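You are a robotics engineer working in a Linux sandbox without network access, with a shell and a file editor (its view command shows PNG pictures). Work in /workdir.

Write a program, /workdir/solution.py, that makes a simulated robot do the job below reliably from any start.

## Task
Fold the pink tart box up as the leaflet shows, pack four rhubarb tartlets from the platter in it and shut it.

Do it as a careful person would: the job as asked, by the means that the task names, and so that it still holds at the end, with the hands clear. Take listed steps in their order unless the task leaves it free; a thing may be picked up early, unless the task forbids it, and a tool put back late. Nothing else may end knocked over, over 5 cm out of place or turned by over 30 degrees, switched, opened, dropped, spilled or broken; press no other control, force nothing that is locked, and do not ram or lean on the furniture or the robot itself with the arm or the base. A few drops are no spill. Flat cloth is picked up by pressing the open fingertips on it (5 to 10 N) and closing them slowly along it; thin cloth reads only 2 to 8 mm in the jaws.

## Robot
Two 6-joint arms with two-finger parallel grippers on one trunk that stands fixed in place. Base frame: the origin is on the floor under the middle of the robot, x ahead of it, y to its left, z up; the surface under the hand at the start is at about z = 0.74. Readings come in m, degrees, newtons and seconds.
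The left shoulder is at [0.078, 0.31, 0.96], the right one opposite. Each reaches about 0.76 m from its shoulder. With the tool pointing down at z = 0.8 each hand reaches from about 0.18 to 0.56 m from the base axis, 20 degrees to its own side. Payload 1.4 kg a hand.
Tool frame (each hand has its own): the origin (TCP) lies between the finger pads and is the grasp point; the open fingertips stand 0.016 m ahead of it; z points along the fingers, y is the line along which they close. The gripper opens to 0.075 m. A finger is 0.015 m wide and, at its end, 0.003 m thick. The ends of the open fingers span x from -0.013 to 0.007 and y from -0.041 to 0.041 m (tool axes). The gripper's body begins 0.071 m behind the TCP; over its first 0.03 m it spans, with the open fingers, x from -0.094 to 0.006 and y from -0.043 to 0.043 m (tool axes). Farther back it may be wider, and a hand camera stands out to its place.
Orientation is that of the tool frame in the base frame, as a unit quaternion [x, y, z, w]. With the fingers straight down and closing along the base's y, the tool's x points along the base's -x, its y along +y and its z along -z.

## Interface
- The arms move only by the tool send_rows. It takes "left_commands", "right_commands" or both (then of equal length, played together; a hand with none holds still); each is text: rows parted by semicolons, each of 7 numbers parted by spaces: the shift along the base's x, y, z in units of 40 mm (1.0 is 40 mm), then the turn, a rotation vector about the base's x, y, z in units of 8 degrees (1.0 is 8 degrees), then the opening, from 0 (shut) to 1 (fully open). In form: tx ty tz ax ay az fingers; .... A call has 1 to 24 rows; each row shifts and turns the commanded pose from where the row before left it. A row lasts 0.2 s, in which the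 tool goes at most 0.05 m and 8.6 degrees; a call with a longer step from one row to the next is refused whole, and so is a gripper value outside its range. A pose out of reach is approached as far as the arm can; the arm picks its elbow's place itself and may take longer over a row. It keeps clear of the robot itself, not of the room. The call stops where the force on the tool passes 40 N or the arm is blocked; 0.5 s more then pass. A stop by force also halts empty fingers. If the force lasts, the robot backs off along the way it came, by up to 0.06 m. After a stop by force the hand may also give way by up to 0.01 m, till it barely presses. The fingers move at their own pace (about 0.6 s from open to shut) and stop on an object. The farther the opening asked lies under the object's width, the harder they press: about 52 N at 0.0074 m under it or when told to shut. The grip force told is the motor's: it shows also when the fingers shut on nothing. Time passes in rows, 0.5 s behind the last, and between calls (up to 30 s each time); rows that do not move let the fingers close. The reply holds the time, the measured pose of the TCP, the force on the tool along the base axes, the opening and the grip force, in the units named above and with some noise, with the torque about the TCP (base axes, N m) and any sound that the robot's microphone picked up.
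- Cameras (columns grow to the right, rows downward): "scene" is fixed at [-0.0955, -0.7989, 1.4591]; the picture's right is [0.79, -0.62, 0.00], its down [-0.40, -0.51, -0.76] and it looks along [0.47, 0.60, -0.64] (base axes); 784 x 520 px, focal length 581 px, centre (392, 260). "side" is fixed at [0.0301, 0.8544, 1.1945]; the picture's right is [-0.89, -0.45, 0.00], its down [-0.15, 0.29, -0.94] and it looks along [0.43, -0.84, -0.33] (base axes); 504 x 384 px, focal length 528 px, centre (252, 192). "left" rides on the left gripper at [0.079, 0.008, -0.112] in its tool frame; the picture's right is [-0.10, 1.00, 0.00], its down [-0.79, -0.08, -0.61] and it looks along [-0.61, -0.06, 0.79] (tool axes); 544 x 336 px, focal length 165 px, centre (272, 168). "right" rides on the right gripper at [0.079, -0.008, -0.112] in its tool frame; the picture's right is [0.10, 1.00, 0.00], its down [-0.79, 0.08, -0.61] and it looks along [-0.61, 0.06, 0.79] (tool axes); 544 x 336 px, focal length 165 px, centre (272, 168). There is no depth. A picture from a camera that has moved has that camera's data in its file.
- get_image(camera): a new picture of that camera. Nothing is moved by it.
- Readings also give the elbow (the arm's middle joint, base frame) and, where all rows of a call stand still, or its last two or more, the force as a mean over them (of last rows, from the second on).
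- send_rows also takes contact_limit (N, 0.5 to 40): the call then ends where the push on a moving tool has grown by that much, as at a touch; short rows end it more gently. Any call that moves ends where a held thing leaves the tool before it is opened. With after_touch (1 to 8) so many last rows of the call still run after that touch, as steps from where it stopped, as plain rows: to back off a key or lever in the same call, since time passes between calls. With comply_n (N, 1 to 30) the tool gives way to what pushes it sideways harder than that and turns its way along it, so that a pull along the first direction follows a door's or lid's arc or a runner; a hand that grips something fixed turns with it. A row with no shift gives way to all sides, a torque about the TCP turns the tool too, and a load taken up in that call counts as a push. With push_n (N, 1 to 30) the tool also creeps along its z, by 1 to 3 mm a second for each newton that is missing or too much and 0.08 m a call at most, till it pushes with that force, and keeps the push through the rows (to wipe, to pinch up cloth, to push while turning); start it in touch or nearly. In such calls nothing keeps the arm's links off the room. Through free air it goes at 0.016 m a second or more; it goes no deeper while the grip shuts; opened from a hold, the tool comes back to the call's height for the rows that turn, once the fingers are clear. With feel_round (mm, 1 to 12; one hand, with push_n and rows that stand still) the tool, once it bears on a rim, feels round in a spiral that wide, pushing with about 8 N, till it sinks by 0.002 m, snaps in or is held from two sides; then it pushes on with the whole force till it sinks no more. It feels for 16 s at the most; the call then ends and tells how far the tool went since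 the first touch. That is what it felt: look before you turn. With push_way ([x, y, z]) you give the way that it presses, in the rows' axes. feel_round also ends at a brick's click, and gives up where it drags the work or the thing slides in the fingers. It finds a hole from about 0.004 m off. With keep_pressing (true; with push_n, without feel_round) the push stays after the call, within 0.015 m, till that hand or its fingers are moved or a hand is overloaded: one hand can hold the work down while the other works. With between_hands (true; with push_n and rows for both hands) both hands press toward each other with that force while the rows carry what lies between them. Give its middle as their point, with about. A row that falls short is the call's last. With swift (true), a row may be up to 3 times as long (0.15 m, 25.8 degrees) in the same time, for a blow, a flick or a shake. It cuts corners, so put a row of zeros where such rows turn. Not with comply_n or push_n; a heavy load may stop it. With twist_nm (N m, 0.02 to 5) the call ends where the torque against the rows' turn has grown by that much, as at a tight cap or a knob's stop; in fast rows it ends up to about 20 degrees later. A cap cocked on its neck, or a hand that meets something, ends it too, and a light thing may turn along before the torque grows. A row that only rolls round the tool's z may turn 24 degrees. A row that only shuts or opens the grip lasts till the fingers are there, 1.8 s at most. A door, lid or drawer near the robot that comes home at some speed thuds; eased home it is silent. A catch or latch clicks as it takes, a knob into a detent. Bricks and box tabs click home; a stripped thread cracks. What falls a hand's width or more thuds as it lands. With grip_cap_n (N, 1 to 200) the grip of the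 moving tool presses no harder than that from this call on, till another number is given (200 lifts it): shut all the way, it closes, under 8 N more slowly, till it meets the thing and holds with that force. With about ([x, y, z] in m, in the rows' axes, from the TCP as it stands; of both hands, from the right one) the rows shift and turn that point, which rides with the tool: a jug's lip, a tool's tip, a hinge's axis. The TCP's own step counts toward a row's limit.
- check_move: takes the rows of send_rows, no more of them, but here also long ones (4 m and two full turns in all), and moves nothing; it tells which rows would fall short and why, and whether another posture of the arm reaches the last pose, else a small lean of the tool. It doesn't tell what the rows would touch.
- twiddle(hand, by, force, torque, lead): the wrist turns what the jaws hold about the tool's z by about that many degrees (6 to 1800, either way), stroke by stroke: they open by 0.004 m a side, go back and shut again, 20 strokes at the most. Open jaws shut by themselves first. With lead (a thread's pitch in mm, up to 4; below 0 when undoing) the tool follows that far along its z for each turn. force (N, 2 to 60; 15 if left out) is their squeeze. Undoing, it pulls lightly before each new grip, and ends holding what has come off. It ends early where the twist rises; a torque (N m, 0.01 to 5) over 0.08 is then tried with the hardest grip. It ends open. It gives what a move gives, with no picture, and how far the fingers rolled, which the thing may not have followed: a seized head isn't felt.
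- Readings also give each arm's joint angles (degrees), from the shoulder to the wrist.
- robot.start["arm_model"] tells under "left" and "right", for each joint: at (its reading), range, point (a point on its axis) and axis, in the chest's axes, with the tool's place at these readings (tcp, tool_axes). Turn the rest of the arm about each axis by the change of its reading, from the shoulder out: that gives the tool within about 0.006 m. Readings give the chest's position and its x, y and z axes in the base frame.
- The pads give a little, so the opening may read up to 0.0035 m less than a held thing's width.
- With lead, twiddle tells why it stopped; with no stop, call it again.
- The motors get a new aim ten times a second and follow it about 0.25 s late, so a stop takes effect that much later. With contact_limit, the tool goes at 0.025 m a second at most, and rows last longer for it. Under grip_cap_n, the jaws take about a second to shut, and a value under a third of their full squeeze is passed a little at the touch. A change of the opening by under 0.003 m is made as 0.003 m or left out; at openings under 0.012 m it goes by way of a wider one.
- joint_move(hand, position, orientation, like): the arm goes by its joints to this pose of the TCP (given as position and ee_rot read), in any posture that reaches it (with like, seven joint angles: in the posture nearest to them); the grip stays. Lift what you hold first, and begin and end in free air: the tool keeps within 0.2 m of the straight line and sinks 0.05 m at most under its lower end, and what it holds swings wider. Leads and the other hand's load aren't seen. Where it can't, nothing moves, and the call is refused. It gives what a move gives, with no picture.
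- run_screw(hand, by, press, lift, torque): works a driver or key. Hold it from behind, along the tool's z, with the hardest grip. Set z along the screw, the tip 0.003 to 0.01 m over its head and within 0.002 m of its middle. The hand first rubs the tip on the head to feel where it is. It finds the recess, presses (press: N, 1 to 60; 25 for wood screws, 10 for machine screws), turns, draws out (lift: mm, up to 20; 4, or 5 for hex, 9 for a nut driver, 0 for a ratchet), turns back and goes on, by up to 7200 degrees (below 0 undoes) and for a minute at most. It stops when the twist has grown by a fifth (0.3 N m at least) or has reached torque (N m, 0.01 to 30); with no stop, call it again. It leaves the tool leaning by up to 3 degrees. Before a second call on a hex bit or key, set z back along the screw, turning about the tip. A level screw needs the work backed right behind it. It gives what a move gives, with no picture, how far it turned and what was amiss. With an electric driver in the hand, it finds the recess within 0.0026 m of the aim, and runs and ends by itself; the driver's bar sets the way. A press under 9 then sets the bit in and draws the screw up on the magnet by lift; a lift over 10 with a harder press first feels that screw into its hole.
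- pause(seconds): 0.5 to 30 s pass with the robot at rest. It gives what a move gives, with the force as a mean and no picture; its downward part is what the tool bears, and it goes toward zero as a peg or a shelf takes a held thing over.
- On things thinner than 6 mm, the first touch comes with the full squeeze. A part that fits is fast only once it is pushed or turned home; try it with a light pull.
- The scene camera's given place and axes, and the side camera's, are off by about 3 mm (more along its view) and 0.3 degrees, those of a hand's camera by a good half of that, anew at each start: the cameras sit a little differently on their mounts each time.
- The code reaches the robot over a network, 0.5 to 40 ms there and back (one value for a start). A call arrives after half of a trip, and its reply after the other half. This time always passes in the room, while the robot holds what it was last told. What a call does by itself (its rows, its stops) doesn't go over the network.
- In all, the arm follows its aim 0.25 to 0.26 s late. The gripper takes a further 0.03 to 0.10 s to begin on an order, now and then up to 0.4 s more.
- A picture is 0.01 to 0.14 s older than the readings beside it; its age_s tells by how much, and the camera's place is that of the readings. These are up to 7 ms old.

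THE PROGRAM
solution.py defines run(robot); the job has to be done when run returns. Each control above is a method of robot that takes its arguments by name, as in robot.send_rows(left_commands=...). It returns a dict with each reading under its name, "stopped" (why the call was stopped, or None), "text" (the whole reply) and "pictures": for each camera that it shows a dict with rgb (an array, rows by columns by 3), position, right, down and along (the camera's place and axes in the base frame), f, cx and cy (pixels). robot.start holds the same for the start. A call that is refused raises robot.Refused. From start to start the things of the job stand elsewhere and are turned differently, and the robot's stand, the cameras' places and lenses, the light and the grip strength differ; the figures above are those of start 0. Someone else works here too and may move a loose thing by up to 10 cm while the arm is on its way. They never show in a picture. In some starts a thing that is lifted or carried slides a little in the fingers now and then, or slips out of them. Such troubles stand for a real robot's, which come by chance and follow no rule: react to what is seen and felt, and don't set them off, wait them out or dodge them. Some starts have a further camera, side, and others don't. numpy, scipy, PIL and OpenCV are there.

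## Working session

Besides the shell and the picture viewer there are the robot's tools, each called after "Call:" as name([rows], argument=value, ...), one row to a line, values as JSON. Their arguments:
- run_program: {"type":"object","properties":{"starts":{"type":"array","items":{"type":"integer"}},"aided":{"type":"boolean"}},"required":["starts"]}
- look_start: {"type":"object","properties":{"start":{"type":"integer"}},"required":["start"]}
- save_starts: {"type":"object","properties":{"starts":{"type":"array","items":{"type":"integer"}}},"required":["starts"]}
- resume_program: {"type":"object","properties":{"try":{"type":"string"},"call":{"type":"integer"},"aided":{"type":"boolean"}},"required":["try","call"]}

Start 0 reads:
time_s: 0.0
left_position: [0.3538, 0.487, 0.954]
left_ee_rot: [-0.006, 1.0, 0.006, 0.009]
left_ft_force: [0.7, -0.4, 0.9]
left_ft_torque: [0.03, -0.02, -0.01]
left_gripper_width: 0.075
left_grasp_force: 0.0
left_joint angles: [-29.0, 24.3, 0.0, 80.7, 73.7, 90.1, -28.3]
left_elbow: [0.173, 0.3621, 1.2009]
right_position: [0.2866, -0.1686, 1.004]
right_ee_rot: [-0.008, 1.0, 0.011, 0.001]
right_ft_force: [-0.8, 0.3, 1.0]
right_ft_torque: [0.0, -0.01, 0.01]
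right_gripper_width: 0.075
right_grasp_force: 0.0
right_joint angles: [25.4, 5.9, 0.0, 92.9, 80.6, 89.0, 24.6]
right_elbow: [0.1031, -0.2802, 1.2229]
chest position: [-0.0001, 0.0, 0.96]
chest axes: [[1.0, 0.0, 0.0], [0.0, 1.0, 0.0], [0.0, 0.0, 1.0]]
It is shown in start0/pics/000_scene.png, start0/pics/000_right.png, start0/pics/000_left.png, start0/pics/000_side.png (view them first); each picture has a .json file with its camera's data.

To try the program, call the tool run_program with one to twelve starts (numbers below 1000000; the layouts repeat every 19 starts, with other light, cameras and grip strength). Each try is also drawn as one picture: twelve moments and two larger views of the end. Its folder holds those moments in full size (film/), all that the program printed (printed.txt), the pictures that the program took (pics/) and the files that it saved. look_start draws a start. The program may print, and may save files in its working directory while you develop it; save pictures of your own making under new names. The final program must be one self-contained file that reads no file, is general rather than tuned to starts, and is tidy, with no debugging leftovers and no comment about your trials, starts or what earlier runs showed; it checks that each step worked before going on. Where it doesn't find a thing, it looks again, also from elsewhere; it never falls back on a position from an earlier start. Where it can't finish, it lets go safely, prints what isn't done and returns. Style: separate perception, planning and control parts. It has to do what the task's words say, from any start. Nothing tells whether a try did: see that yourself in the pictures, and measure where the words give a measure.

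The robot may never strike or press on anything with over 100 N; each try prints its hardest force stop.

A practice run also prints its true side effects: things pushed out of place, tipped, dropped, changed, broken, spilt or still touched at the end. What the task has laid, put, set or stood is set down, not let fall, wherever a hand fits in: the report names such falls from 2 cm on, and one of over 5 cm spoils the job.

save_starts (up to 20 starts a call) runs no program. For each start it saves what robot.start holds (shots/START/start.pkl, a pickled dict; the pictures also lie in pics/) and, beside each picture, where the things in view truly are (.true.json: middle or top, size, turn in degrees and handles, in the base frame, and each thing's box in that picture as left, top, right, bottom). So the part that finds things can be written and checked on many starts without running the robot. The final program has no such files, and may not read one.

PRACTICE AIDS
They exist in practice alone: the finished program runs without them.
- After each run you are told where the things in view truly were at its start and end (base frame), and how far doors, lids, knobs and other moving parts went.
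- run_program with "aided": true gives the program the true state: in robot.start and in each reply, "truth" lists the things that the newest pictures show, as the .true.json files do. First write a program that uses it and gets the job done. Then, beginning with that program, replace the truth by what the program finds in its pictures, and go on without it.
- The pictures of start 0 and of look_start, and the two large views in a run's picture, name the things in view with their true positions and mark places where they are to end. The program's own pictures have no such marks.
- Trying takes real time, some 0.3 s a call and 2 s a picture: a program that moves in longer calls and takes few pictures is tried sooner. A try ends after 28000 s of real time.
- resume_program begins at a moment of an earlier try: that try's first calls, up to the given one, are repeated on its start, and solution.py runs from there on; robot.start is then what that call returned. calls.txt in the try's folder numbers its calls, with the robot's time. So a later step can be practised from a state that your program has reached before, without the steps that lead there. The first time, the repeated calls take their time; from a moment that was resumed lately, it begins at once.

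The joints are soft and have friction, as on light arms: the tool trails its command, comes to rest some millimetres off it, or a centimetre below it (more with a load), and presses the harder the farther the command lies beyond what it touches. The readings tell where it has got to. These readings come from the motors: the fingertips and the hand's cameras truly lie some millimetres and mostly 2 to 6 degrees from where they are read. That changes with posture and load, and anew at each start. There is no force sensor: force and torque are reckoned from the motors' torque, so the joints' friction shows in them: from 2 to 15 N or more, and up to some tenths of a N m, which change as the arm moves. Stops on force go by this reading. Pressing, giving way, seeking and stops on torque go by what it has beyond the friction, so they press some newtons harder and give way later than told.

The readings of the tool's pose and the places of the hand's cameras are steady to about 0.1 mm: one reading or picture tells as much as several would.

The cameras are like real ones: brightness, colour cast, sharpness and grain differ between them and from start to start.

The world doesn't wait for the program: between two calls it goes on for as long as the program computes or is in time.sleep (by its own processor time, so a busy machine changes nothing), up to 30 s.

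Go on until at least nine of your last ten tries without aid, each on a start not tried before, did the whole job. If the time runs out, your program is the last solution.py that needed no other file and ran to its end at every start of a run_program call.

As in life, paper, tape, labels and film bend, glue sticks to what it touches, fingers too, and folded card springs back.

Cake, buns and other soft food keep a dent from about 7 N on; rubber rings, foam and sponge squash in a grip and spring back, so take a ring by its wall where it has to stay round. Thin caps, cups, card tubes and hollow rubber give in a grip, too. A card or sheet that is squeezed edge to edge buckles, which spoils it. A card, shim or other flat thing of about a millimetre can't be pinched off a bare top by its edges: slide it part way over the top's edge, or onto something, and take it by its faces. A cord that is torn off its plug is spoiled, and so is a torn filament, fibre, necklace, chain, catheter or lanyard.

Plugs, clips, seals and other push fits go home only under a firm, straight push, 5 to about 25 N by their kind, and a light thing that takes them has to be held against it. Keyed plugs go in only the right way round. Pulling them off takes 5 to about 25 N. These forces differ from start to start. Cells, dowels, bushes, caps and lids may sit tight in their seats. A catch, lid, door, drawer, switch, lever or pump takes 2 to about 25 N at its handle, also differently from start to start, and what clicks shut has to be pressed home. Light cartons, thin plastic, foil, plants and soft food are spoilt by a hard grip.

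```bash
cd /workdir; ls -laR . | head -50; nproc; free -g; python3 -c "import cv2, numpy, scipy; print(cv2.__version__, numpy.__version__, scipy.__version__)"; cat start0/pics/*.json
```

```text
.:
total 16
drwxr-xr-x  4 agent agent 4096 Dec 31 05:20 .
drwxr-xr-x 22 root  root  4096 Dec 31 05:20 ..
drwxr-xr-x  2 agent agent 4096 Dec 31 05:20 pics
drwxr-xr-x  3 agent agent 4096 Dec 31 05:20 start0

./pics:
total 8
drwxr-xr-x 2 agent agent 4096 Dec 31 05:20 .
drwxr-xr-x 4 agent agent 4096 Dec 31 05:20 ..

./start0:
total 12
drwxr-xr-x 3 agent agent 4096 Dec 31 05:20 .
drwxr-xr-x 4 agent agent 4096 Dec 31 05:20 ..
drwxr-xr-x 2 agent agent 4096 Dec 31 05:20 pics

./start0/pics:
total 1468
drwxr-xr-x 2 agent agent   4096 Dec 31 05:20 .
drwxr-xr-x 3 agent agent   4096 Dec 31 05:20 ..
-rw-r--r-- 1 agent agent    198 Jan  1  1970 000_left.json
-rw-r--r-- 1 agent agent 311558 Jan  1  1970 000_left.png
-rw-r--r-- 1 agent agent    199 Jan  1  1970 000_right.json
-rw-r--r-- 1 agent agent 273670 Jan  1  1970 000_right.png
-rw-r--r-- 1 agent agent    197 Jan  1  1970 000_scene.json
-rw-r--r-- 1 agent agent 605022 Jan  1  1970 000_scene.png
-rw-r--r-- 1 agent agent    199 Jan  1  1970 000_side.json
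-rw-r--r-- 1 agent agent 278884 Jan  1  1970 000_side.png
2
               total        used        free      shared  buff/cache   available
Mem:               3           0           3           0           0           3
Swap:              0           0           0
4.12.0 2.3.5 1.16.1
{"position": [0.2727, 0.4924, 1.0645], "right": [0.0842, 0.9964, 0.0138], "down": [0.7762, -0.0743, 0.6261], "along": [0.6249, -0.042, -0.7796], "f": 165.3, "cx": 272.0, "cy": 168.0, "age_s": 0.035}{"position": [0.2068, -0.1791, 1.1159], "right": [-0.1133, 0.9933, 0.0199], "down": [0.7847, 0.0772, 0.6151], "along": [0.6094, 0.0852, -0.7883], "f": 165.3, "cx": 272.0, "cy": 168.0, "age_s": 0.025}{"position": [-0.0955, -0.7989, 1.4591], "right": [0.787, -0.617, 0.0], "down": [-0.3979, -0.5075, -0.7643], "along": [0.4716, 0.6015, -0.6449], "f": 581.4, "cx": 392.0, "cy": 260.0, "age_s": 0.08}{"position": [0.0301, 0.8544, 1.1945], "right": [-0.8912, -0.4536, 0.0], "down": [-0.1498, 0.2943, -0.9439], "along": [0.4281, -0.8412, -0.3303], "f": 527.5, "cx": 252.0, "cy": 192.0, "age_s": 0.117}
```

View /workdir/start0/pics/000_scene.png

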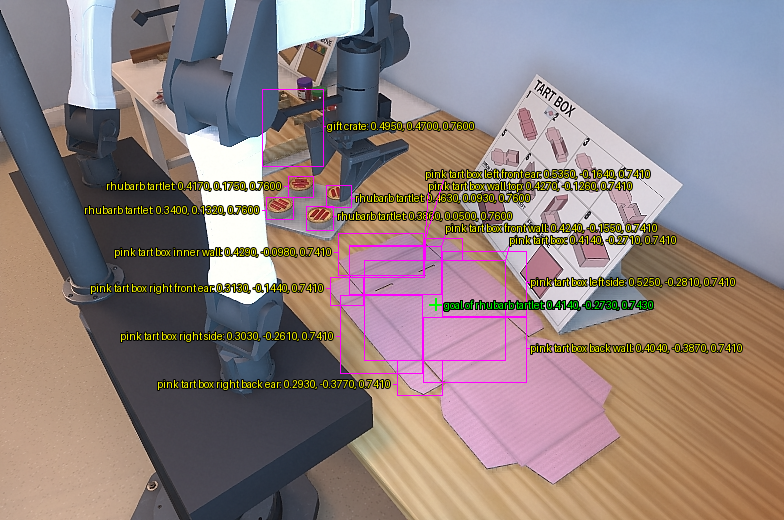

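View /workdir/start0/pics/000_right.png

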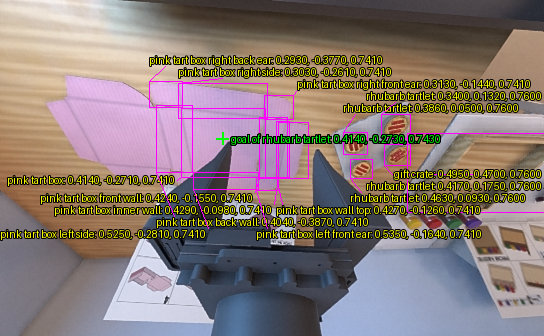

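View /workdir/start0/pics/000_left.png

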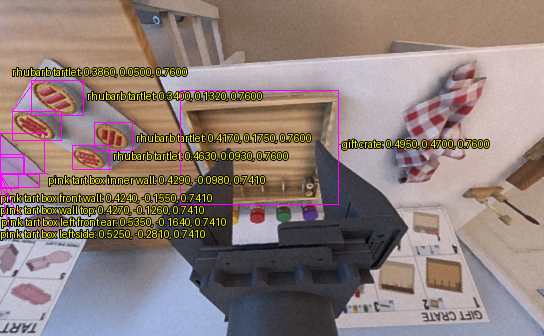

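View /workdir/start0/pics/000_side.png

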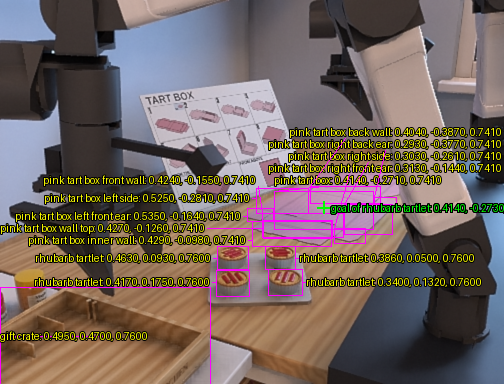

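Call:
save_starts(starts=[0,1,2,3,4,5,6,7,8,9,10,11,12,13,14,15,16,17,18,19])

```text
shots/0: start.pkl, pics/000_scene.true.json, pics/000_right.true.json, pics/000_left.true.json, pics/000_side.true.json
shots/1: start.pkl, pics/000_scene.true.json, pics/000_right.true.json, pics/000_left.true.json, pics/000_side.true.json
shots/2: start.pkl, pics/000_scene.true.json, pics/000_right.true.json, pics/000_left.true.json, pics/000_side.true.json
shots/3: start.pkl, pics/000_scene.true.json, pics/000_right.true.json, pics/000_left.true.json, pics/000_side.true.json
shots/4: start.pkl, pics/000_scene.true.json, pics/000_right.true.json, pics/000_left.true.json, pics/000_side.true.json
shots/5: start.pkl, pics/000_scene.true.json, pics/000_right.true.json, pics/000_left.true.json, pics/000_side.true.json
shots/6: start.pkl, pics/000_scene.true.json, pics/000_right.true.json, pics/000_left.true.json, pics/000_side.true.json
shots/7: start.pkl, pics/000_scene.true.json, pics/000_right.true.json, pics/000_left.true.json, pics/000_side.true.json
shots/8: start.pkl, pics/000_scene.true.json, pics/000_right.true.json, pics/000_left.true.json, pics/000_side.true.json
shots/9: start.pkl, pics/000_scene.true.json, pics/000_right.true.json, pics/000_left.true.json, pics/000_side.true.json
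shots/10: start.pkl, pics/000_scene.true.json, pics/000_right.true.json, pics/000_left.true.json, pics/000_side.true.json
shots/11: start.pkl, pics/000_scene.true.json, pics/000_right.true.json, pics/000_left.true.json, pics/000_side.true.json
shots/12: start.pkl, pics/000_scene.true.json, pics/000_right.true.json, pics/000_left.true.json, pics/000_side.true.json
shots/13: start.pkl, pics/000_scene.true.json, pics/000_right.true.json, pics/000_left.true.json, pics/000_side.true.json
shots/14: start.pkl, pics/000_scene.true.json, pics/000_right.true.json, pics/000_left.true.json, pics/000_side.true.json
shots/15: start.pkl, pics/000_scene.true.json, pics/000_right.true.json, pics/000_left.true.json, pics/000_side.true.json
shots/16: start.pkl, pics/000_scene.true.json, pics/000_right.true.json, pics/000_left.true.json, pics/000_side.true.json
shots/17: start.pkl, pics/000_scene.true.json, pics/000_right.true.json, pics/000_left.true.json, pics/000_side.true.json
shots/18: start.pkl, pics/000_scene.true.json, pics/000_right.true.json, pics/000_left.true.json, pics/000_side.true.json
shots/19: start.pkl, pics/000_scene.true.json, pics/000_right.true.json, pics/000_left.true.json, pics/000_side.true.json
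```

```bash
cd /workdir; ls -R shots | head -40; cat shots/0/pics/*scene.true.json
```

```text
shots:
0
1
10
11
12
13
14
15
16
17
18
19
2
3
4
5
6
7
8
9

shots/0:
pics
start.pkl

shots/0/pics:
000_left.json
000_left.png
000_left.true.json
000_right.json
000_right.png
000_right.true.json
000_scene.json
000_scene.png
000_scene.true.json
000_side.json
000_side.png
000_side.true.json

{"time_s": 0.0, "things": [{"name": "pink tart box", "centre": [0.414, -0.271, 0.741], "size": [0.173, 0.183, 0.003], "yaw": 175.0, "tilt": 0, "foot_top_z": [0.74, 0.743], "box": [364, 260, 505, 360]}, {"name": "rhubarb tartlet", "centre": [0.417, 0.175, 0.76], "size": [0.055, 0.055, 0.024], "yaw": -40.0, "tilt": 0, "foot_top_z": [0.748, 0.771], "box": [288, 176, 313, 197]}, {"name": "pink tart box inside", "top": [0.414, -0.273, 0.743], "size": [0.146, 0.146], "yaw": 175.0}, {"name": "rhubarb tartlet", "centre": [0.463, 0.093, 0.76], "size": [0.055, 0.055, 0.024], "yaw": -114.0, "tilt": 0, "foot_top_z": [0.748, 0.771], "box": [326, 185, 351, 207]}, {"name": "rhubarb tartlet", "centre": [0.386, 0.05, 0.76], "size": [0.055, 0.055, 0.024], "yaw": -151.0, "tilt": 0, "foot_top_z": [0.748, 0.771], "box": [306, 206, 333, 230]}, {"name": "rhubarb tartlet", "centre": [0.34, 0.132, 0.76], "size": [0.055, 0.055, 0.024], "yaw": -77.0, "tilt": 0, "foot_top_z": [0.748, 0.771], "box": [266, 197, 293, 219]}, {"name": "gift crate", "centre": [0.495, 0.47, 0.76], "size": [0.266, 0.266, 0.04], "yaw": -90.0, "tilt": 0, "foot_top_z": [0.74, 0.78], "box": [262, 89, 323, 166]}, {"name": "pink tart box right front ear", "centre": [0.313, -0.144, 0.741], "handles": [[0.319, -0.122, 0.741]], "moves": "turns", "axis": [1.0, -0.09, 0.0], "pivot": [0.31, -0.173, 0.741], "now": -0.0, "shut_open": [90.0, 0.0], "box": [330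, 277, 363, 305]}, {"name": "pink tart box right side", "centre": [0.303, -0.261, 0.741], "moves": "turns", "axis": [0.09, 1.0, 0.0], "pivot": [0.328, -0.263, 0.741], "now": 0.0, "shut_open": [90.0, 0.0], "box": [340, 295, 422, 373]}, {"name": "pink tart box front wall", "centre": [0.424, -0.155, 0.741], "moves": "turns", "axis": [1.0, -0.09, 0.0], "pivot": [0.422, -0.18, 0.741], "now": -0.0, "shut_open": [90.0, 0.0], "box": [349, 246, 441, 294]}, {"name": "pink tart box wall top", "centre": [0.427, -0.126, 0.741], "moves": "turns", "axis": [1.0, -0.09, 0.0], "pivot": [0.426, -0.13, 0.741], "now": -0.0, "shut_open": [90.0, 0.0], "box": [349, 245, 424, 277]}, {"name": "pink tart box inner wall", "centre": [0.429, -0.098, 0.741], "handles": [[0.43, -0.082, 0.741]], "moves": "turns", "axis": [1.0, -0.09, 0.0], "pivot": [0.427, -0.123, 0.741], "now": 0.0, "shut_open": [90.0, 0.0], "box": [338, 233, 423, 275]}, {"name": "pink tart box right back ear", "centre": [0.293, -0.377, 0.741], "handles": [[0.295, -0.399, 0.741]], "moves": "turns", "axis": [-1.0, 0.09, 0.0], "pivot": [0.294, -0.349, 0.741], "now": 0.0, "shut_open": [90.0, 0.0], "box": [397, 360, 442, 395]}, {"name": "pink tart box back wall", "centre": [0.404, -0.387, 0.741], "moves": "turns", "axis": [-1.0, 0.09, 0.0], "pivot": [0.406, -0.362, 0.741], "now": -0.0, "shut_open": [90.0, 0.0], "box": [423, 317, 526, 382]}, {"name": "pink tart box left front ear", "centre": [0.535, -0.164, 0.741], "handles": [[0.527, -0.14, 0.741]], "moves": "turns", "axis": [1.0, -0.09, 0.0], "pivot": [0.533, -0.193, 0.741], "now": -0.0, "shut_open": [90.0, 0.0], "box": [425, 238, 462, 260]}, {"name": "pink tart box left side", "centre": [0.525, -0.281, 0.741], "moves": "turns", "axis": [-0.09, -1.0, 0.0], "pivot": [0.5, -0.278, 0.741], "now":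 0.0, "shut_open": [90.0, 0.0], "box": [442, 251, 526, 316]}]}
```

```bash
cd /workdir; cat > show.py <<'E'
import json,glob,pickle
for s in range(20):
    th={}
    tar=[]
    for f in sorted(glob.glob(f'shots/{s}/pics/*.true.json')):
        for t in json.load(open(f))['things']:
            k=t['name']+(str(t['centre']) if 'tartlet' in t['name'] else '')
            th[k]=t
    st=pickle.load(open(f'shots/{s}/start.pkl','rb'))
    print('==',s, st['left_position'],st['right_position'], st['pictures']['scene']['position'], st.get('chest position'))
    for k,t in th.items():
        if 'moves' in t and s>0: continue
        t=dict(t); t.pop('box',None)
        if 'inside' in k and s>0: continue
        print('   ',list(t.values()))
print(st.keys())
print(st['text'])
print(st['arm_model'])
E
python3 show.py
```

```text
== 0 [0.3538, 0.487, 0.954] [0.2866, -0.1686, 1.004] [-0.0955 -0.7989  1.4591] [-0.0001, 0.0, 0.96]
    ['pink tart box', [0.414, -0.271, 0.741], [0.173, 0.183, 0.003], 175.0, 0, [0.74, 0.743]]
    ['rhubarb tartlet', [0.417, 0.175, 0.76], [0.055, 0.055, 0.024], -40.0, 0, [0.748, 0.771]]
    ['pink tart box inside', [0.414, -0.273, 0.743], [0.146, 0.146], 175.0]
    ['rhubarb tartlet', [0.463, 0.093, 0.76], [0.055, 0.055, 0.024], -114.0, 0, [0.748, 0.771]]
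    ['rhubarb tartlet', [0.386, 0.05, 0.76], [0.055, 0.055, 0.024], -151.0, 0, [0.748, 0.771]]
    ['rhubarb tartlet', [0.34, 0.132, 0.76], [0.055, 0.055, 0.024], -77.0, 0, [0.748, 0.771]]
    ['gift crate', [0.495, 0.47, 0.76], [0.266, 0.266, 0.04], -90.0, 0, [0.74, 0.78]]
    ['pink tart box right front ear', [0.313, -0.144, 0.741], [[0.319, -0.122, 0.741]], 'turns', [1.0, -0.09, 0.0], [0.31, -0.173, 0.741], -0.0, [90.0, 0.0]]
    ['pink tart box right side', [0.303, -0.261, 0.741], 'turns', [0.09, 1.0, 0.0], [0.328, -0.263, 0.741], 0.0, [90.0, 0.0]]
    ['pink tart box front wall', [0.424, -0.155, 0.741], 'turns', [1.0, -0.09, 0.0], [0.422, -0.18, 0.741], -0.0, [90.0, 0.0]]
    ['pink tart box wall top', [0.427, -0.126, 0.741], 'turns', [1.0, -0.09, 0.0], [0.426, -0.13, 0.741], -0.0, [90.0, 0.0]]
    ['pink tart box inner wall', [0.429, -0.098, 0.741], [[0.43, -0.082, 0.741]], 'turns', [1.0, -0.09, 0.0], [0.427, -0.123, 0.741], 0.0, [90.0, 0.0]]
    ['pink tart box right back ear', [0.293, -0.377, 0.741], [[0.295, -0.399, 0.741]], 'turns', [-1.0, 0.09, 0.0], [0.294, -0.349, 0.741], 0.0, [90.0, 0.0]]
    ['pink tart box back wall', [0.404, -0.387, 0.741], 'turns', [-1.0, 0.09, 0.0], [0.406, -0.362, 0.741], -0.0, [90.0, 0.0]]
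    ['pink tart box left front ear', [0.535, -0.164, 0.741], [[0.527, -0.14, 0.741]], 'turns', [1.0, -0.09, 0.0], [0.533, -0.193, 0.741], -0.0, [90.0, 0.0]]
    ['pink tart box left side', [0.525, -0.281, 0.741], 'turns', [-0.09, -1.0, 0.0], [0.5, -0.278, 0.741], 0.0, [90.0, 0.0]]
== 1 [0.3386, 0.202, 0.9496] [0.3131, -0.1112, 0.9516] [ 0.5088 -0.6486  1.6468] [-0.0001, 0.0001, 0.96]
    ['pink tart box', [0.315, -0.185, 0.741], [0.173, 0.183, 0.003], -179.0, 0, [0.74, 0.743]]
    ['rhubarb tartlet', [0.262, 0.155, 0.76], [0.055, 0.055, 0.024], 71.0, 0, [0.748, 0.771]]
    ['rhubarb tartlet', [0.323, 0.227, 0.76], [0.055, 0.055, 0.024], -3.0, 0, [0.748, 0.771]]
    ['rhubarb tartlet', [0.39, 0.171, 0.76], [0.055, 0.055, 0.024], -40.0, 0, [0.748, 0.771]]
    ['rhubarb tartlet', [0.329, 0.099, 0.76], [0.055, 0.055, 0.024], 34.0, 0, [0.748, 0.771]]
    ['platter', [0.326, 0.163, 0.744], [0.17, 0.18, 0.008], 140.0, 0, [0.74, 0.748]]
== 2 [0.2946, 0.1583, 1.0095] [0.3186, -0.0932, 0.9758] [0.5771 0.3288 1.6391] [-0.0001, -0.0, 0.96]
    ['pink tart box', [0.346, -0.143, 0.741], [0.173, 0.183, 0.003], 167.0, 0, [0.74, 0.743]]
    ['rhubarb tartlet', [0.348, 0.15, 0.76], [0.055, 0.055, 0.024], -88.0, 0, [0.748, 0.771]]
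    ['rhubarb tartlet', [0.344, 0.238, 0.76], [0.055, 0.055, 0.024], -51.0, 0, [0.748, 0.771]]
    ['rhubarb tartlet', [0.254, 0.146, 0.76], [0.055, 0.055, 0.024], -14.0, 0, [0.748, 0.771]]
    ['rhubarb tartlet', [0.25, 0.234, 0.76], [0.055, 0.055, 0.024], 23.0, 0, [0.748, 0.771]]
    ['platter', [0.299, 0.192, 0.744], [0.17, 0.18, 0.008], 92.0, 0, [0.74, 0.748]]
== 3 [0.3234, 0.2296, 0.9903] [0.2585, -0.0809, 1.0036] [ 0.1471 -0.5163  1.6071] [0.0, -0.0001, 0.9599]
    ['pink tart box', [0.439, -0.09, 0.741], [0.173, 0.183, 0.003], 162.0, 0, [0.74, 0.743]]
    ['rhubarb tartlet', [0.54, 0.211, 0.76], [0.055, 0.055, 0.024], 65.0, 0, [0.748, 0.771]]
    ['rhubarb tartlet', [0.668, 0.212, 0.76], [0.055, 0.055, 0.024], -46.0, 0, [0.748, 0.771]]
    ['rhubarb tartlet', [0.6, 0.147, 0.76], [0.055, 0.055, 0.024], 28.0, 0, [0.748, 0.771]]
    ['rhubarb tartlet', [0.608, 0.276, 0.76], [0.055, 0.055, 0.024], -9.0, 0, [0.748, 0.771]]
    ['platter', [0.604, 0.211, 0.744], [0.17, 0.18, 0.008], 134.0, 0, [0.74, 0.748]]
== 4 [0.3318, 0.5167, 0.9521] [0.3612, -0.1602, 0.9509] [-0.0439 -0.8412  1.4562] [-0.0001, -0.0002, 0.96]
    ['pink tart box', [0.436, -0.278, 0.741], [0.173, 0.183, 0.003], 174.0, 0, [0.74, 0.743]]
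    ['rhubarb tartlet', [0.429, 0.124, 0.76], [0.055, 0.055, 0.024], 63.0, 0, [0.748, 0.771]]
    ['rhubarb tartlet', [0.499, 0.186, 0.76], [0.055, 0.055, 0.024], -11.0, 0, [0.748, 0.771]]
    ['rhubarb tartlet', [0.557, 0.12, 0.76], [0.055, 0.055, 0.024], -48.0, 0, [0.748, 0.771]]
    ['rhubarb tartlet', [0.487, 0.058, 0.76], [0.055, 0.055, 0.024], 26.0, 0, [0.748, 0.771]]
    ['gift crate', [0.545, 0.52, 0.76], [0.266, 0.266, 0.04], -90.0, 0, [0.74, 0.78]]
== 5 [0.3235, 0.0937, 0.9514] [0.3509, -0.1806, 0.9516] [-0.031  -0.8093  1.497 ] [-0.0, -0.0002, 0.9601]
    ['pink tart box', [0.291, -0.227, 0.741], [0.173, 0.183, 0.003], 149.0, 0, [0.74, 0.743]]
    ['rhubarb tartlet', [0.31, 0.145, 0.76], [0.055, 0.055, 0.024], -41.0, 0, [0.748, 0.771]]
    ['rhubarb tartlet', [0.232, 0.104, 0.76], [0.055, 0.055, 0.024], -78.0, 0, [0.748, 0.771]]
    ['rhubarb tartlet', [0.354, 0.062, 0.76], [0.055, 0.055, 0.024], -115.0, 0, [0.748, 0.771]]
    ['rhubarb tartlet', [0.276, 0.021, 0.76], [0.055, 0.055, 0.024], -152.0, 0, [0.748, 0.771]]
    ['platter', [0.293, 0.083, 0.744], [0.17, 0.18, 0.008], 28.0, 0, [0.74, 0.748]]
== 6 [0.2796, 0.1825, 1.0122] [0.3146, -0.1071, 0.9516] [ 0.1599 -0.627   1.6481] [-0.0002, -0.0, 0.9599]
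    ['pink tart box', [0.452, -0.155, 0.741], [0.173, 0.183, 0.003], -160.0, 0, [0.74, 0.743]]
    ['rhubarb tartlet', [0.546, 0.123, 0.76], [0.055, 0.055, 0.024], 154.0, 0, [0.748, 0.771]]
    ['rhubarb tartlet', [0.545, 0.252, 0.76], [0.055, 0.055, 0.024], 43.0, 0, [0.748, 0.771]]
    ['rhubarb tartlet', [0.481, 0.191, 0.76], [0.055, 0.055, 0.024], 80.0, 0, [0.748, 0.771]]
    ['rhubarb tartlet', [0.61, 0.183, 0.76], [0.055, 0.055, 0.024], 117.0, 0, [0.748, 0.771]]
== 7 [0.3333, 0.2171, 0.9813] [0.3123, -0.1108, 0.953] [0.5155 0.6422 1.4895] [0.0001, -0.0001, 0.96]
    ['pink tart box', [0.492, -0.125, 0.741], [0.173, 0.183, 0.003], -160.0, 0, [0.74, 0.743]]
    ['rhubarb tartlet', [0.46, 0.275, 0.76], [0.055, 0.055, 0.024], -1.0, 0, [0.748, 0.771]]
    ['rhubarb tartlet', [0.529, 0.22, 0.76], [0.055, 0.055, 0.024], -38.0, 0, [0.748, 0.771]]
    ['rhubarb tartlet', [0.471, 0.147, 0.76], [0.055, 0.055, 0.024], 36.0, 0, [0.748, 0.771]]
    ['rhubarb tartlet', [0.402, 0.201, 0.76], [0.055, 0.055, 0.024], 73.0, 0, [0.748, 0.771]]
    ['platter', [0.466, 0.211, 0.744], [0.17, 0.18, 0.008], 142.0, 0, [0.74, 0.748]]
== 8 [0.2635, 0.4572, 0.9983] [0.299, -0.1494, 1.0198] [-0.0839 -0.7394  1.5713] [-0.0, -0.0001, 0.9599]
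    ['pink tart box', [0.461, -0.28, 0.741], [0.173, 0.183, 0.003], -174.0, 0, [0.74, 0.743]]
    ['rhubarb tartlet', [0.473, 0.181, 0.76], [0.055, 0.055, 0.024], 69.0, 0, [0.748, 0.771]]
    ['rhubarb tartlet', [0.528, 0.065, 0.76], [0.055, 0.055, 0.024], 180.0, 0, [0.748, 0.771]]
    ['rhubarb tartlet', [0.56, 0.147, 0.76], [0.055, 0.055, 0.024], 143.0, 0, [0.748, 0.771]]
    ['rhubarb tartlet', [0.441, 0.099, 0.76], [0.055, 0.055, 0.024], 106.0, 0, [0.748, 0.771]]
    ['gift crate', [0.545, 0.52, 0.76], [0.266, 0.266, 0.04], -90.0, 0, [0.74, 0.78]]
== 9 [0.296, 0.1538, 0.9822] [0.2571, -0.0846, 0.9914] [-0.191  -0.6952  1.3808] [-0.0, 0.0001, 0.96]
    ['pink tart box', [0.39, -0.201, 0.741], [0.173, 0.183, 0.003], 143.0, 0, [0.74, 0.743]]
    ['rhubarb tartlet', [0.347, 0.259, 0.76], [0.055, 0.055, 0.024], 65.0, 0, [0.748, 0.771]]
    ['rhubarb tartlet', [0.31, 0.179, 0.76], [0.055, 0.055, 0.024], 102.0, 0, [0.748, 0.771]]
    ['rhubarb tartlet', [0.396, 0.139, 0.76], [0.055, 0.055, 0.024], 176.0, 0, [0.748, 0.771]]
    ['rhubarb tartlet', [0.432, 0.219, 0.76], [0.055, 0.055, 0.024], 139.0, 0, [0.748, 0.771]]
    ['platter', [0.371, 0.199, 0.744], [0.17, 0.18, 0.008], -115.0, 0, [0.74, 0.748]]
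== 10 [0.3475, 0.4966, 0.9538] [0.3334, -0.2152, 0.9508] [-1.3000e-03 -7.6330e-01  2.0535e+00] [-0.0, 0.0001, 0.9599]
    ['pink tart box', [0.483, -0.306, 0.741], [0.173, 0.183, 0.003], 156.0, 0, [0.74, 0.743]]
    ['rhubarb tartlet', [0.597, 0.004, 0.76], [0.055, 0.055, 0.024], -177.0, 0, [0.748, 0.771]]
    ['rhubarb tartlet', [0.65, 0.082, 0.76], [0.055, 0.055, 0.024], -103.0, 0, [0.748, 0.771]]
    ['rhubarb tartlet', [0.577, 0.132, 0.76], [0.055, 0.055, 0.024], -140.0, 0, [0.748, 0.771]]
    ['rhubarb tartlet', [0.524, 0.054, 0.76], [0.055, 0.055, 0.024], 146.0, 0, [0.748, 0.771]]
    ['gift crate', [0.645, 0.47, 0.76], [0.266, 0.266, 0.04], -90.0, 0, [0.74, 0.78]]
== 11 [0.3134, 0.2443, 0.9504] [0.2701, -0.0463, 0.9511] [-0.0171 -0.7168  1.4484] [-0.0, 0.0002, 0.9601]
    ['pink tart box', [0.384, -0.124, 0.741], [0.173, 0.183, 0.003], 165.0, 0, [0.74, 0.743]]
    ['rhubarb tartlet', [0.254, 0.225, 0.76], [0.055, 0.055, 0.024], 79.0, 0, [0.748, 0.771]]
    ['rhubarb tartlet', [0.383, 0.214, 0.76], [0.055, 0.055, 0.024], 116.0, 0, [0.748, 0.771]]
    ['rhubarb tartlet', [0.32, 0.284, 0.76], [0.055, 0.055, 0.024], 42.0, 0, [0.748, 0.771]]
    ['rhubarb tartlet', [0.317, 0.155, 0.76], [0.055, 0.055, 0.024], 153.0, 0, [0.748, 0.771]]
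    ['platter', [0.319, 0.22, 0.744], [0.17, 0.18, 0.008], -138.0, 0, [0.74, 0.748]]
== 12 [0.281, 0.4257, 0.9988] [0.3257, -0.2276, 1.0102] [0.2146 0.5711 1.6694] [-0.0002, -0.0001, 0.9599]
    ['pink tart box', [0.481, -0.307, 0.741], [0.173, 0.183, 0.003], 173.0, 0, [0.74, 0.743]]
    ['rhubarb tartlet', [0.453, 0.078, 0.76], [0.055, 0.055, 0.024], -16.0, 0, [0.748, 0.771]]
    ['rhubarb tartlet', [0.342, 0.013, 0.76], [0.055, 0.055, 0.024], 95.0, 0, [0.748, 0.771]]
    ['rhubarb tartlet', [0.368, 0.103, 0.76], [0.055, 0.055, 0.024], 21.0, 0, [0.748, 0.771]]
    ['rhubarb tartlet', [0.426, -0.012, 0.76], [0.055, 0.055, 0.024], 58.0, 0, [0.748, 0.771]]
    ['platter', [0.397, 0.046, 0.744], [0.17, 0.18, 0.008], 164.0, 0, [0.74, 0.748]]
== 13 [0.3354, 0.3607, 0.9865] [0.2733, -0.0078, 0.9527] [ 0.5703 -0.5351  1.6081] [-0.0002, 0.0001, 0.9601]
    ['pink tart box', [0.372, -0.057, 0.741], [0.173, 0.183, 0.003], 167.0, 0, [0.74, 0.743]]
    ['rhubarb tartlet', [0.412, 0.361, 0.76], [0.055, 0.055, 0.024], -4.0, 0, [0.748, 0.771]]
    ['rhubarb tartlet', [0.417, 0.232, 0.76], [0.055, 0.055, 0.024], 33.0, 0, [0.748, 0.771]]
    ['rhubarb tartlet', [0.35, 0.29, 0.76], [0.055, 0.055, 0.024], 70.0, 0, [0.748, 0.771]]
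    ['rhubarb tartlet', [0.479, 0.303, 0.76], [0.055, 0.055, 0.024], -41.0, 0, [0.748, 0.771]]
    ['platter', [0.415, 0.296, 0.744], [0.17, 0.18, 0.008], 139.0, 0, [0.74, 0.748]]
== 14 [0.327, 0.2263, 0.9509] [0.317, -0.1033, 0.9518] [ 0.4496 -0.683   1.6416] [0.0001, 0.0002, 0.9598]
    ['pink tart box', [0.362, -0.175, 0.741], [0.173, 0.183, 0.003], 149.0, 0, [0.74, 0.743]]
    ['rhubarb tartlet', [0.434, 0.24, 0.76], [0.055, 0.055, 0.024], 11.0, 0, [0.748, 0.771]]
    ['rhubarb tartlet', [0.526, 0.224, 0.76], [0.055, 0.055, 0.024], -63.0, 0, [0.748, 0.771]]
    ['rhubarb tartlet', [0.511, 0.137, 0.76], [0.055, 0.055, 0.024], -100.0, 0, [0.748, 0.771]]
    ['rhubarb tartlet', [0.419, 0.154, 0.76], [0.055, 0.055, 0.024], -26.0, 0, [0.748, 0.771]]
    ['platter', [0.472, 0.189, 0.744], [0.17, 0.18, 0.008], 80.0, 0, [0.74, 0.748]]
== 15 [0.2182, 0.5062, 0.9867] [0.2718, -0.0302, 0.9511] [0.5735 0.6597 1.6194] [0.0001, 0.0, 0.9598]
    ['pink tart box', [0.35, -0.139, 0.741], [0.173, 0.183, 0.003], 176.0, 0, [0.74, 0.743]]
    ['rhubarb tartlet', [0.497, 0.258, 0.76], [0.055, 0.055, 0.024], -78.0, 0, [0.748, 0.771]]
    ['rhubarb tartlet', [0.395, 0.18, 0.76], [0.055, 0.055, 0.024], 171.0, 0, [0.748, 0.771]]
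    ['rhubarb tartlet', [0.482, 0.166, 0.76], [0.055, 0.055, 0.024], -152.0, 0, [0.748, 0.771]]
    ['rhubarb tartlet', [0.41, 0.272, 0.76], [0.055, 0.055, 0.024], -115.0, 0, [0.748, 0.771]]
== 16 [0.3632, 0.386, 0.9532] [0.2671, 0.0362, 0.9525] [ 0.1419 -0.6465  1.5541] [-0.0, -0.0001, 0.96]
    ['pink tart box', [0.365, -0.046, 0.741], [0.173, 0.183, 0.003], -169.0, 0, [0.74, 0.743]]
    ['rhubarb tartlet', [0.386, 0.232, 0.76], [0.055, 0.055, 0.024], -79.0, 0, [0.748, 0.771]]
    ['rhubarb tartlet', [0.37, 0.319, 0.76], [0.055, 0.055, 0.024], -42.0, 0, [0.748, 0.771]]
    ['rhubarb tartlet', [0.294, 0.215, 0.76], [0.055, 0.055, 0.024], -5.0, 0, [0.748, 0.771]]
    ['rhubarb tartlet', [0.278, 0.302, 0.76], [0.055, 0.055, 0.024], 32.0, 0, [0.748, 0.771]]
    ['platter', [0.332, 0.267, 0.744], [0.17, 0.18, 0.008], 101.0, 0, [0.74, 0.748]]
== 17 [0.2655, 0.0623, 0.9829] [0.3735, -0.2857, 0.9507] [-0.0876 -0.886   1.3406] [-0.0001, 0.0001, 0.9602]
    ['pink tart box', [0.358, -0.273, 0.741], [0.173, 0.183, 0.003], 168.0, 0, [0.74, 0.743]]
    ['rhubarb tartlet', [0.445, 0.079, 0.76], [0.055, 0.055, 0.024], 148.0, 0, [0.748, 0.771]]
    ['rhubarb tartlet', [0.33, 0.021, 0.76], [0.055, 0.055, 0.024], 111.0, 0, [0.748, 0.771]]
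    ['rhubarb tartlet', [0.355, 0.105, 0.76], [0.055, 0.055, 0.024], 74.0, 0, [0.748, 0.771]]
    ['rhubarb tartlet', [0.42, -0.006, 0.76], [0.055, 0.055, 0.024], -175.0, 0, [0.748, 0.771]]
    ['platter', [0.387, 0.05, 0.744], [0.17, 0.18, 0.008], -106.0, 0, [0.74, 0.748]]
== 18 [0.2767, 0.2876, 1.0251] [0.2705, -0.019, 0.9519] [0.5262 0.523  1.6103] [0.0, 0.0001, 0.9601]
    ['pink tart box', [0.425, -0.121, 0.741], [0.173, 0.183, 0.003], 173.0, 0, [0.74, 0.743]]
    ['rhubarb tartlet', [0.453, 0.21, 0.76], [0.055, 0.055, 0.024], 46.0, 0, [0.748, 0.771]]
    ['rhubarb tartlet', [0.376, 0.252, 0.76], [0.055, 0.055, 0.024], 83.0, 0, [0.748, 0.771]]
    ['rhubarb tartlet', [0.421, 0.334, 0.76], [0.055, 0.055, 0.024], 9.0, 0, [0.748, 0.771]]
    ['rhubarb tartlet', [0.498, 0.293, 0.76], [0.055, 0.055, 0.024], -28.0, 0, [0.748, 0.771]]
    ['platter', [0.437, 0.272, 0.744], [0.17, 0.18, 0.008], 152.0, 0, [0.74, 0.748]]
== 19 [0.3534, 0.4869, 0.9535] [0.3817, -0.1916, 0.9515] [0.3969 0.6762 1.6392] [-0.0001, 0.0, 0.9599]
    ['pink tart box', [0.414, -0.271, 0.741], [0.173, 0.183, 0.003], 175.0, 0, [0.74, 0.743]]
    ['rhubarb tartlet', [0.417, 0.175, 0.76], [0.055, 0.055, 0.024], -40.0, 0, [0.748, 0.771]]
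    ['rhubarb tartlet', [0.463, 0.093, 0.76], [0.055, 0.055, 0.024], -114.0, 0, [0.748, 0.771]]
    ['rhubarb tartlet', [0.386, 0.05, 0.76], [0.055, 0.055, 0.024], -151.0, 0, [0.748, 0.771]]
    ['rhubarb tartlet', [0.34, 0.132, 0.76], [0.055, 0.055, 0.024], -77.0, 0, [0.748, 0.771]]
    ['gift crate', [0.495, 0.47, 0.76], [0.266, 0.266, 0.04], -90.0, 0, [0.74, 0.78]]
dict_keys(['stopped', 'text', 'time_s', 'left_position', 'left_ee_rot', 'left_ft_force', 'left_ft_torque', 'left_gripper_width', 'left_grasp_force', 'left_joint angles', 'left_elbow', 'right_position', 'right_ee_rot', 'right_ft_force', 'right_ft_torque', 'right_gripper_width', 'right_grasp_force', 'right_joint angles', 'right_elbow', 'chest position', 'chest axes', 'pictures', 'arm_model'])
time_s: 0.0
left_position: [0.3534, 0.4869, 0.9535]
left_ee_rot: [-0.006, 1.0, 0.006, 0.009]
left_ft_force: [-0.3, 0.9, 0.4]
left_ft_torque: [0.02, -0.01, 0.0]
left_gripper_width: 0.0749
left_grasp_force: 0.1
left_joint angles: [-29.0, 24.4, 0.0, 80.7, 73.7, 90.1, -28.3]
left_elbow: [0.1731, 0.3619, 1.201]
right_position: [0.3817, -0.1916, 0.9515]
right_ee_rot: [-0.007, 1.0, 0.009, 0.003]
right_ft_force: [0.5, 0.5, -0.1]
right_ft_torque: [-0.01, 0.03, 0.03]
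right_gripper_width: 0.0749
right_grasp_force: 0.1
right_joint angles: [16.2, 23.9, 0.0, 82.0, 73.5, 89.1, 15.4]
right_elbow: [0.182, -0.2651, 1.201]
chest position: [-0.0001, 0.0, 0.9599]
chest axes: [[1.0, 0.0, 0.0], [0.0, 1.0, 0.0], [0.0, 0.0, 1.0]]
{'left': {'at': [-29.0, 24.36, 0.0, 80.73, 73.66, 90.1, -28.3], 'range': [[-148.0, 173.0], [-88.0, 118.0], [0.0, 0.0], [2.0, 175.0], [-88.0, 88.0], [2.0, 178.0], [-118.0, 118.0]], 'point': [[0.06, 0.3, -0.0409], [0.0775, 0.3097, 0.0], [0.0775, 0.3097, 0.0], [0.1727, 0.3625, 0.2405], [0.3933, 0.4847, 0.2346], [0.4292, 0.5047, 0.1615], [0.3953, 0.486, 0.1254]], 'axis': [[0.0, 0.0, -1.0], [-0.4849, 0.8746, 0.0], [0.0, 0.0, 0.0], [-0.4849, 0.8746, 0.0], [-0.4849, 0.8746, 0.0], [0.8744, 0.4848, 0.0217], [-0.0181, -0.0121, 0.9998]], 'slides': [False, False, False, False, False, False, False], 'tcp': [0.3537, 0.487, -0.0064], 'tool_axes': [[-0.9998, -0.0122, -0.0183], [-0.0124, 0.9999, 0.0119], [0.0181, 0.0121, -0.9998]]}, 'right': {'at': [16.22, 23.88, 0.0, 81.99, 73.51, 89.11, 15.39], 'range': [[-148.0, 173.0], [-88.0, 118.0], [0.0, 0.0], [2.0, 175.0], [-88.0, 88.0], [2.0, 178.0], [-118.0, 118.0]], 'point': [[0.06, -0.3, -0.0409], [0.0792, -0.2944, 0.0], [0.0792, -0.2944, 0.0], [0.1818, -0.2645, 0.2414], [0.4239, -0.1941, 0.2321], [0.4626, -0.1829, 0.1585], [0.4249, -0.1933, 0.1228]], 'axis': [[0.0, 0.0, 1.0], [-0.2793, 0.9602, 0.0], [0.0, 0.0, 0.0], [-0.2793, 0.9602, 0.0], [-0.2793, 0.9602, 0.0], [-0.9602, -0.2793, -0.0108], [0.0061, 0.0179, -0.9998]], 'slides': [False, False, False, False, False, False, False], 'tcp': [0.3817, -0.1916, -0.0084], 'tool_axes': [[-0.9999, -0.0145, -0.0063], [-0.0146, 0.9997, 0.0179], [0.0061, 0.0179, -0.9998]]}}
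```

```bash
cd /workdir; mkdir -p v; python3 -c "
from PIL import Image
W=Image.new('RGB',(4*490,5*325))
for s in range(20):
    W.paste(Image.open(f'shots/{s}/pics/000_scene.png').resize((490,325)),((s%4)*490,(s//4)*325))
W.save('v/all.png')
"
```

```text
(no output)
```

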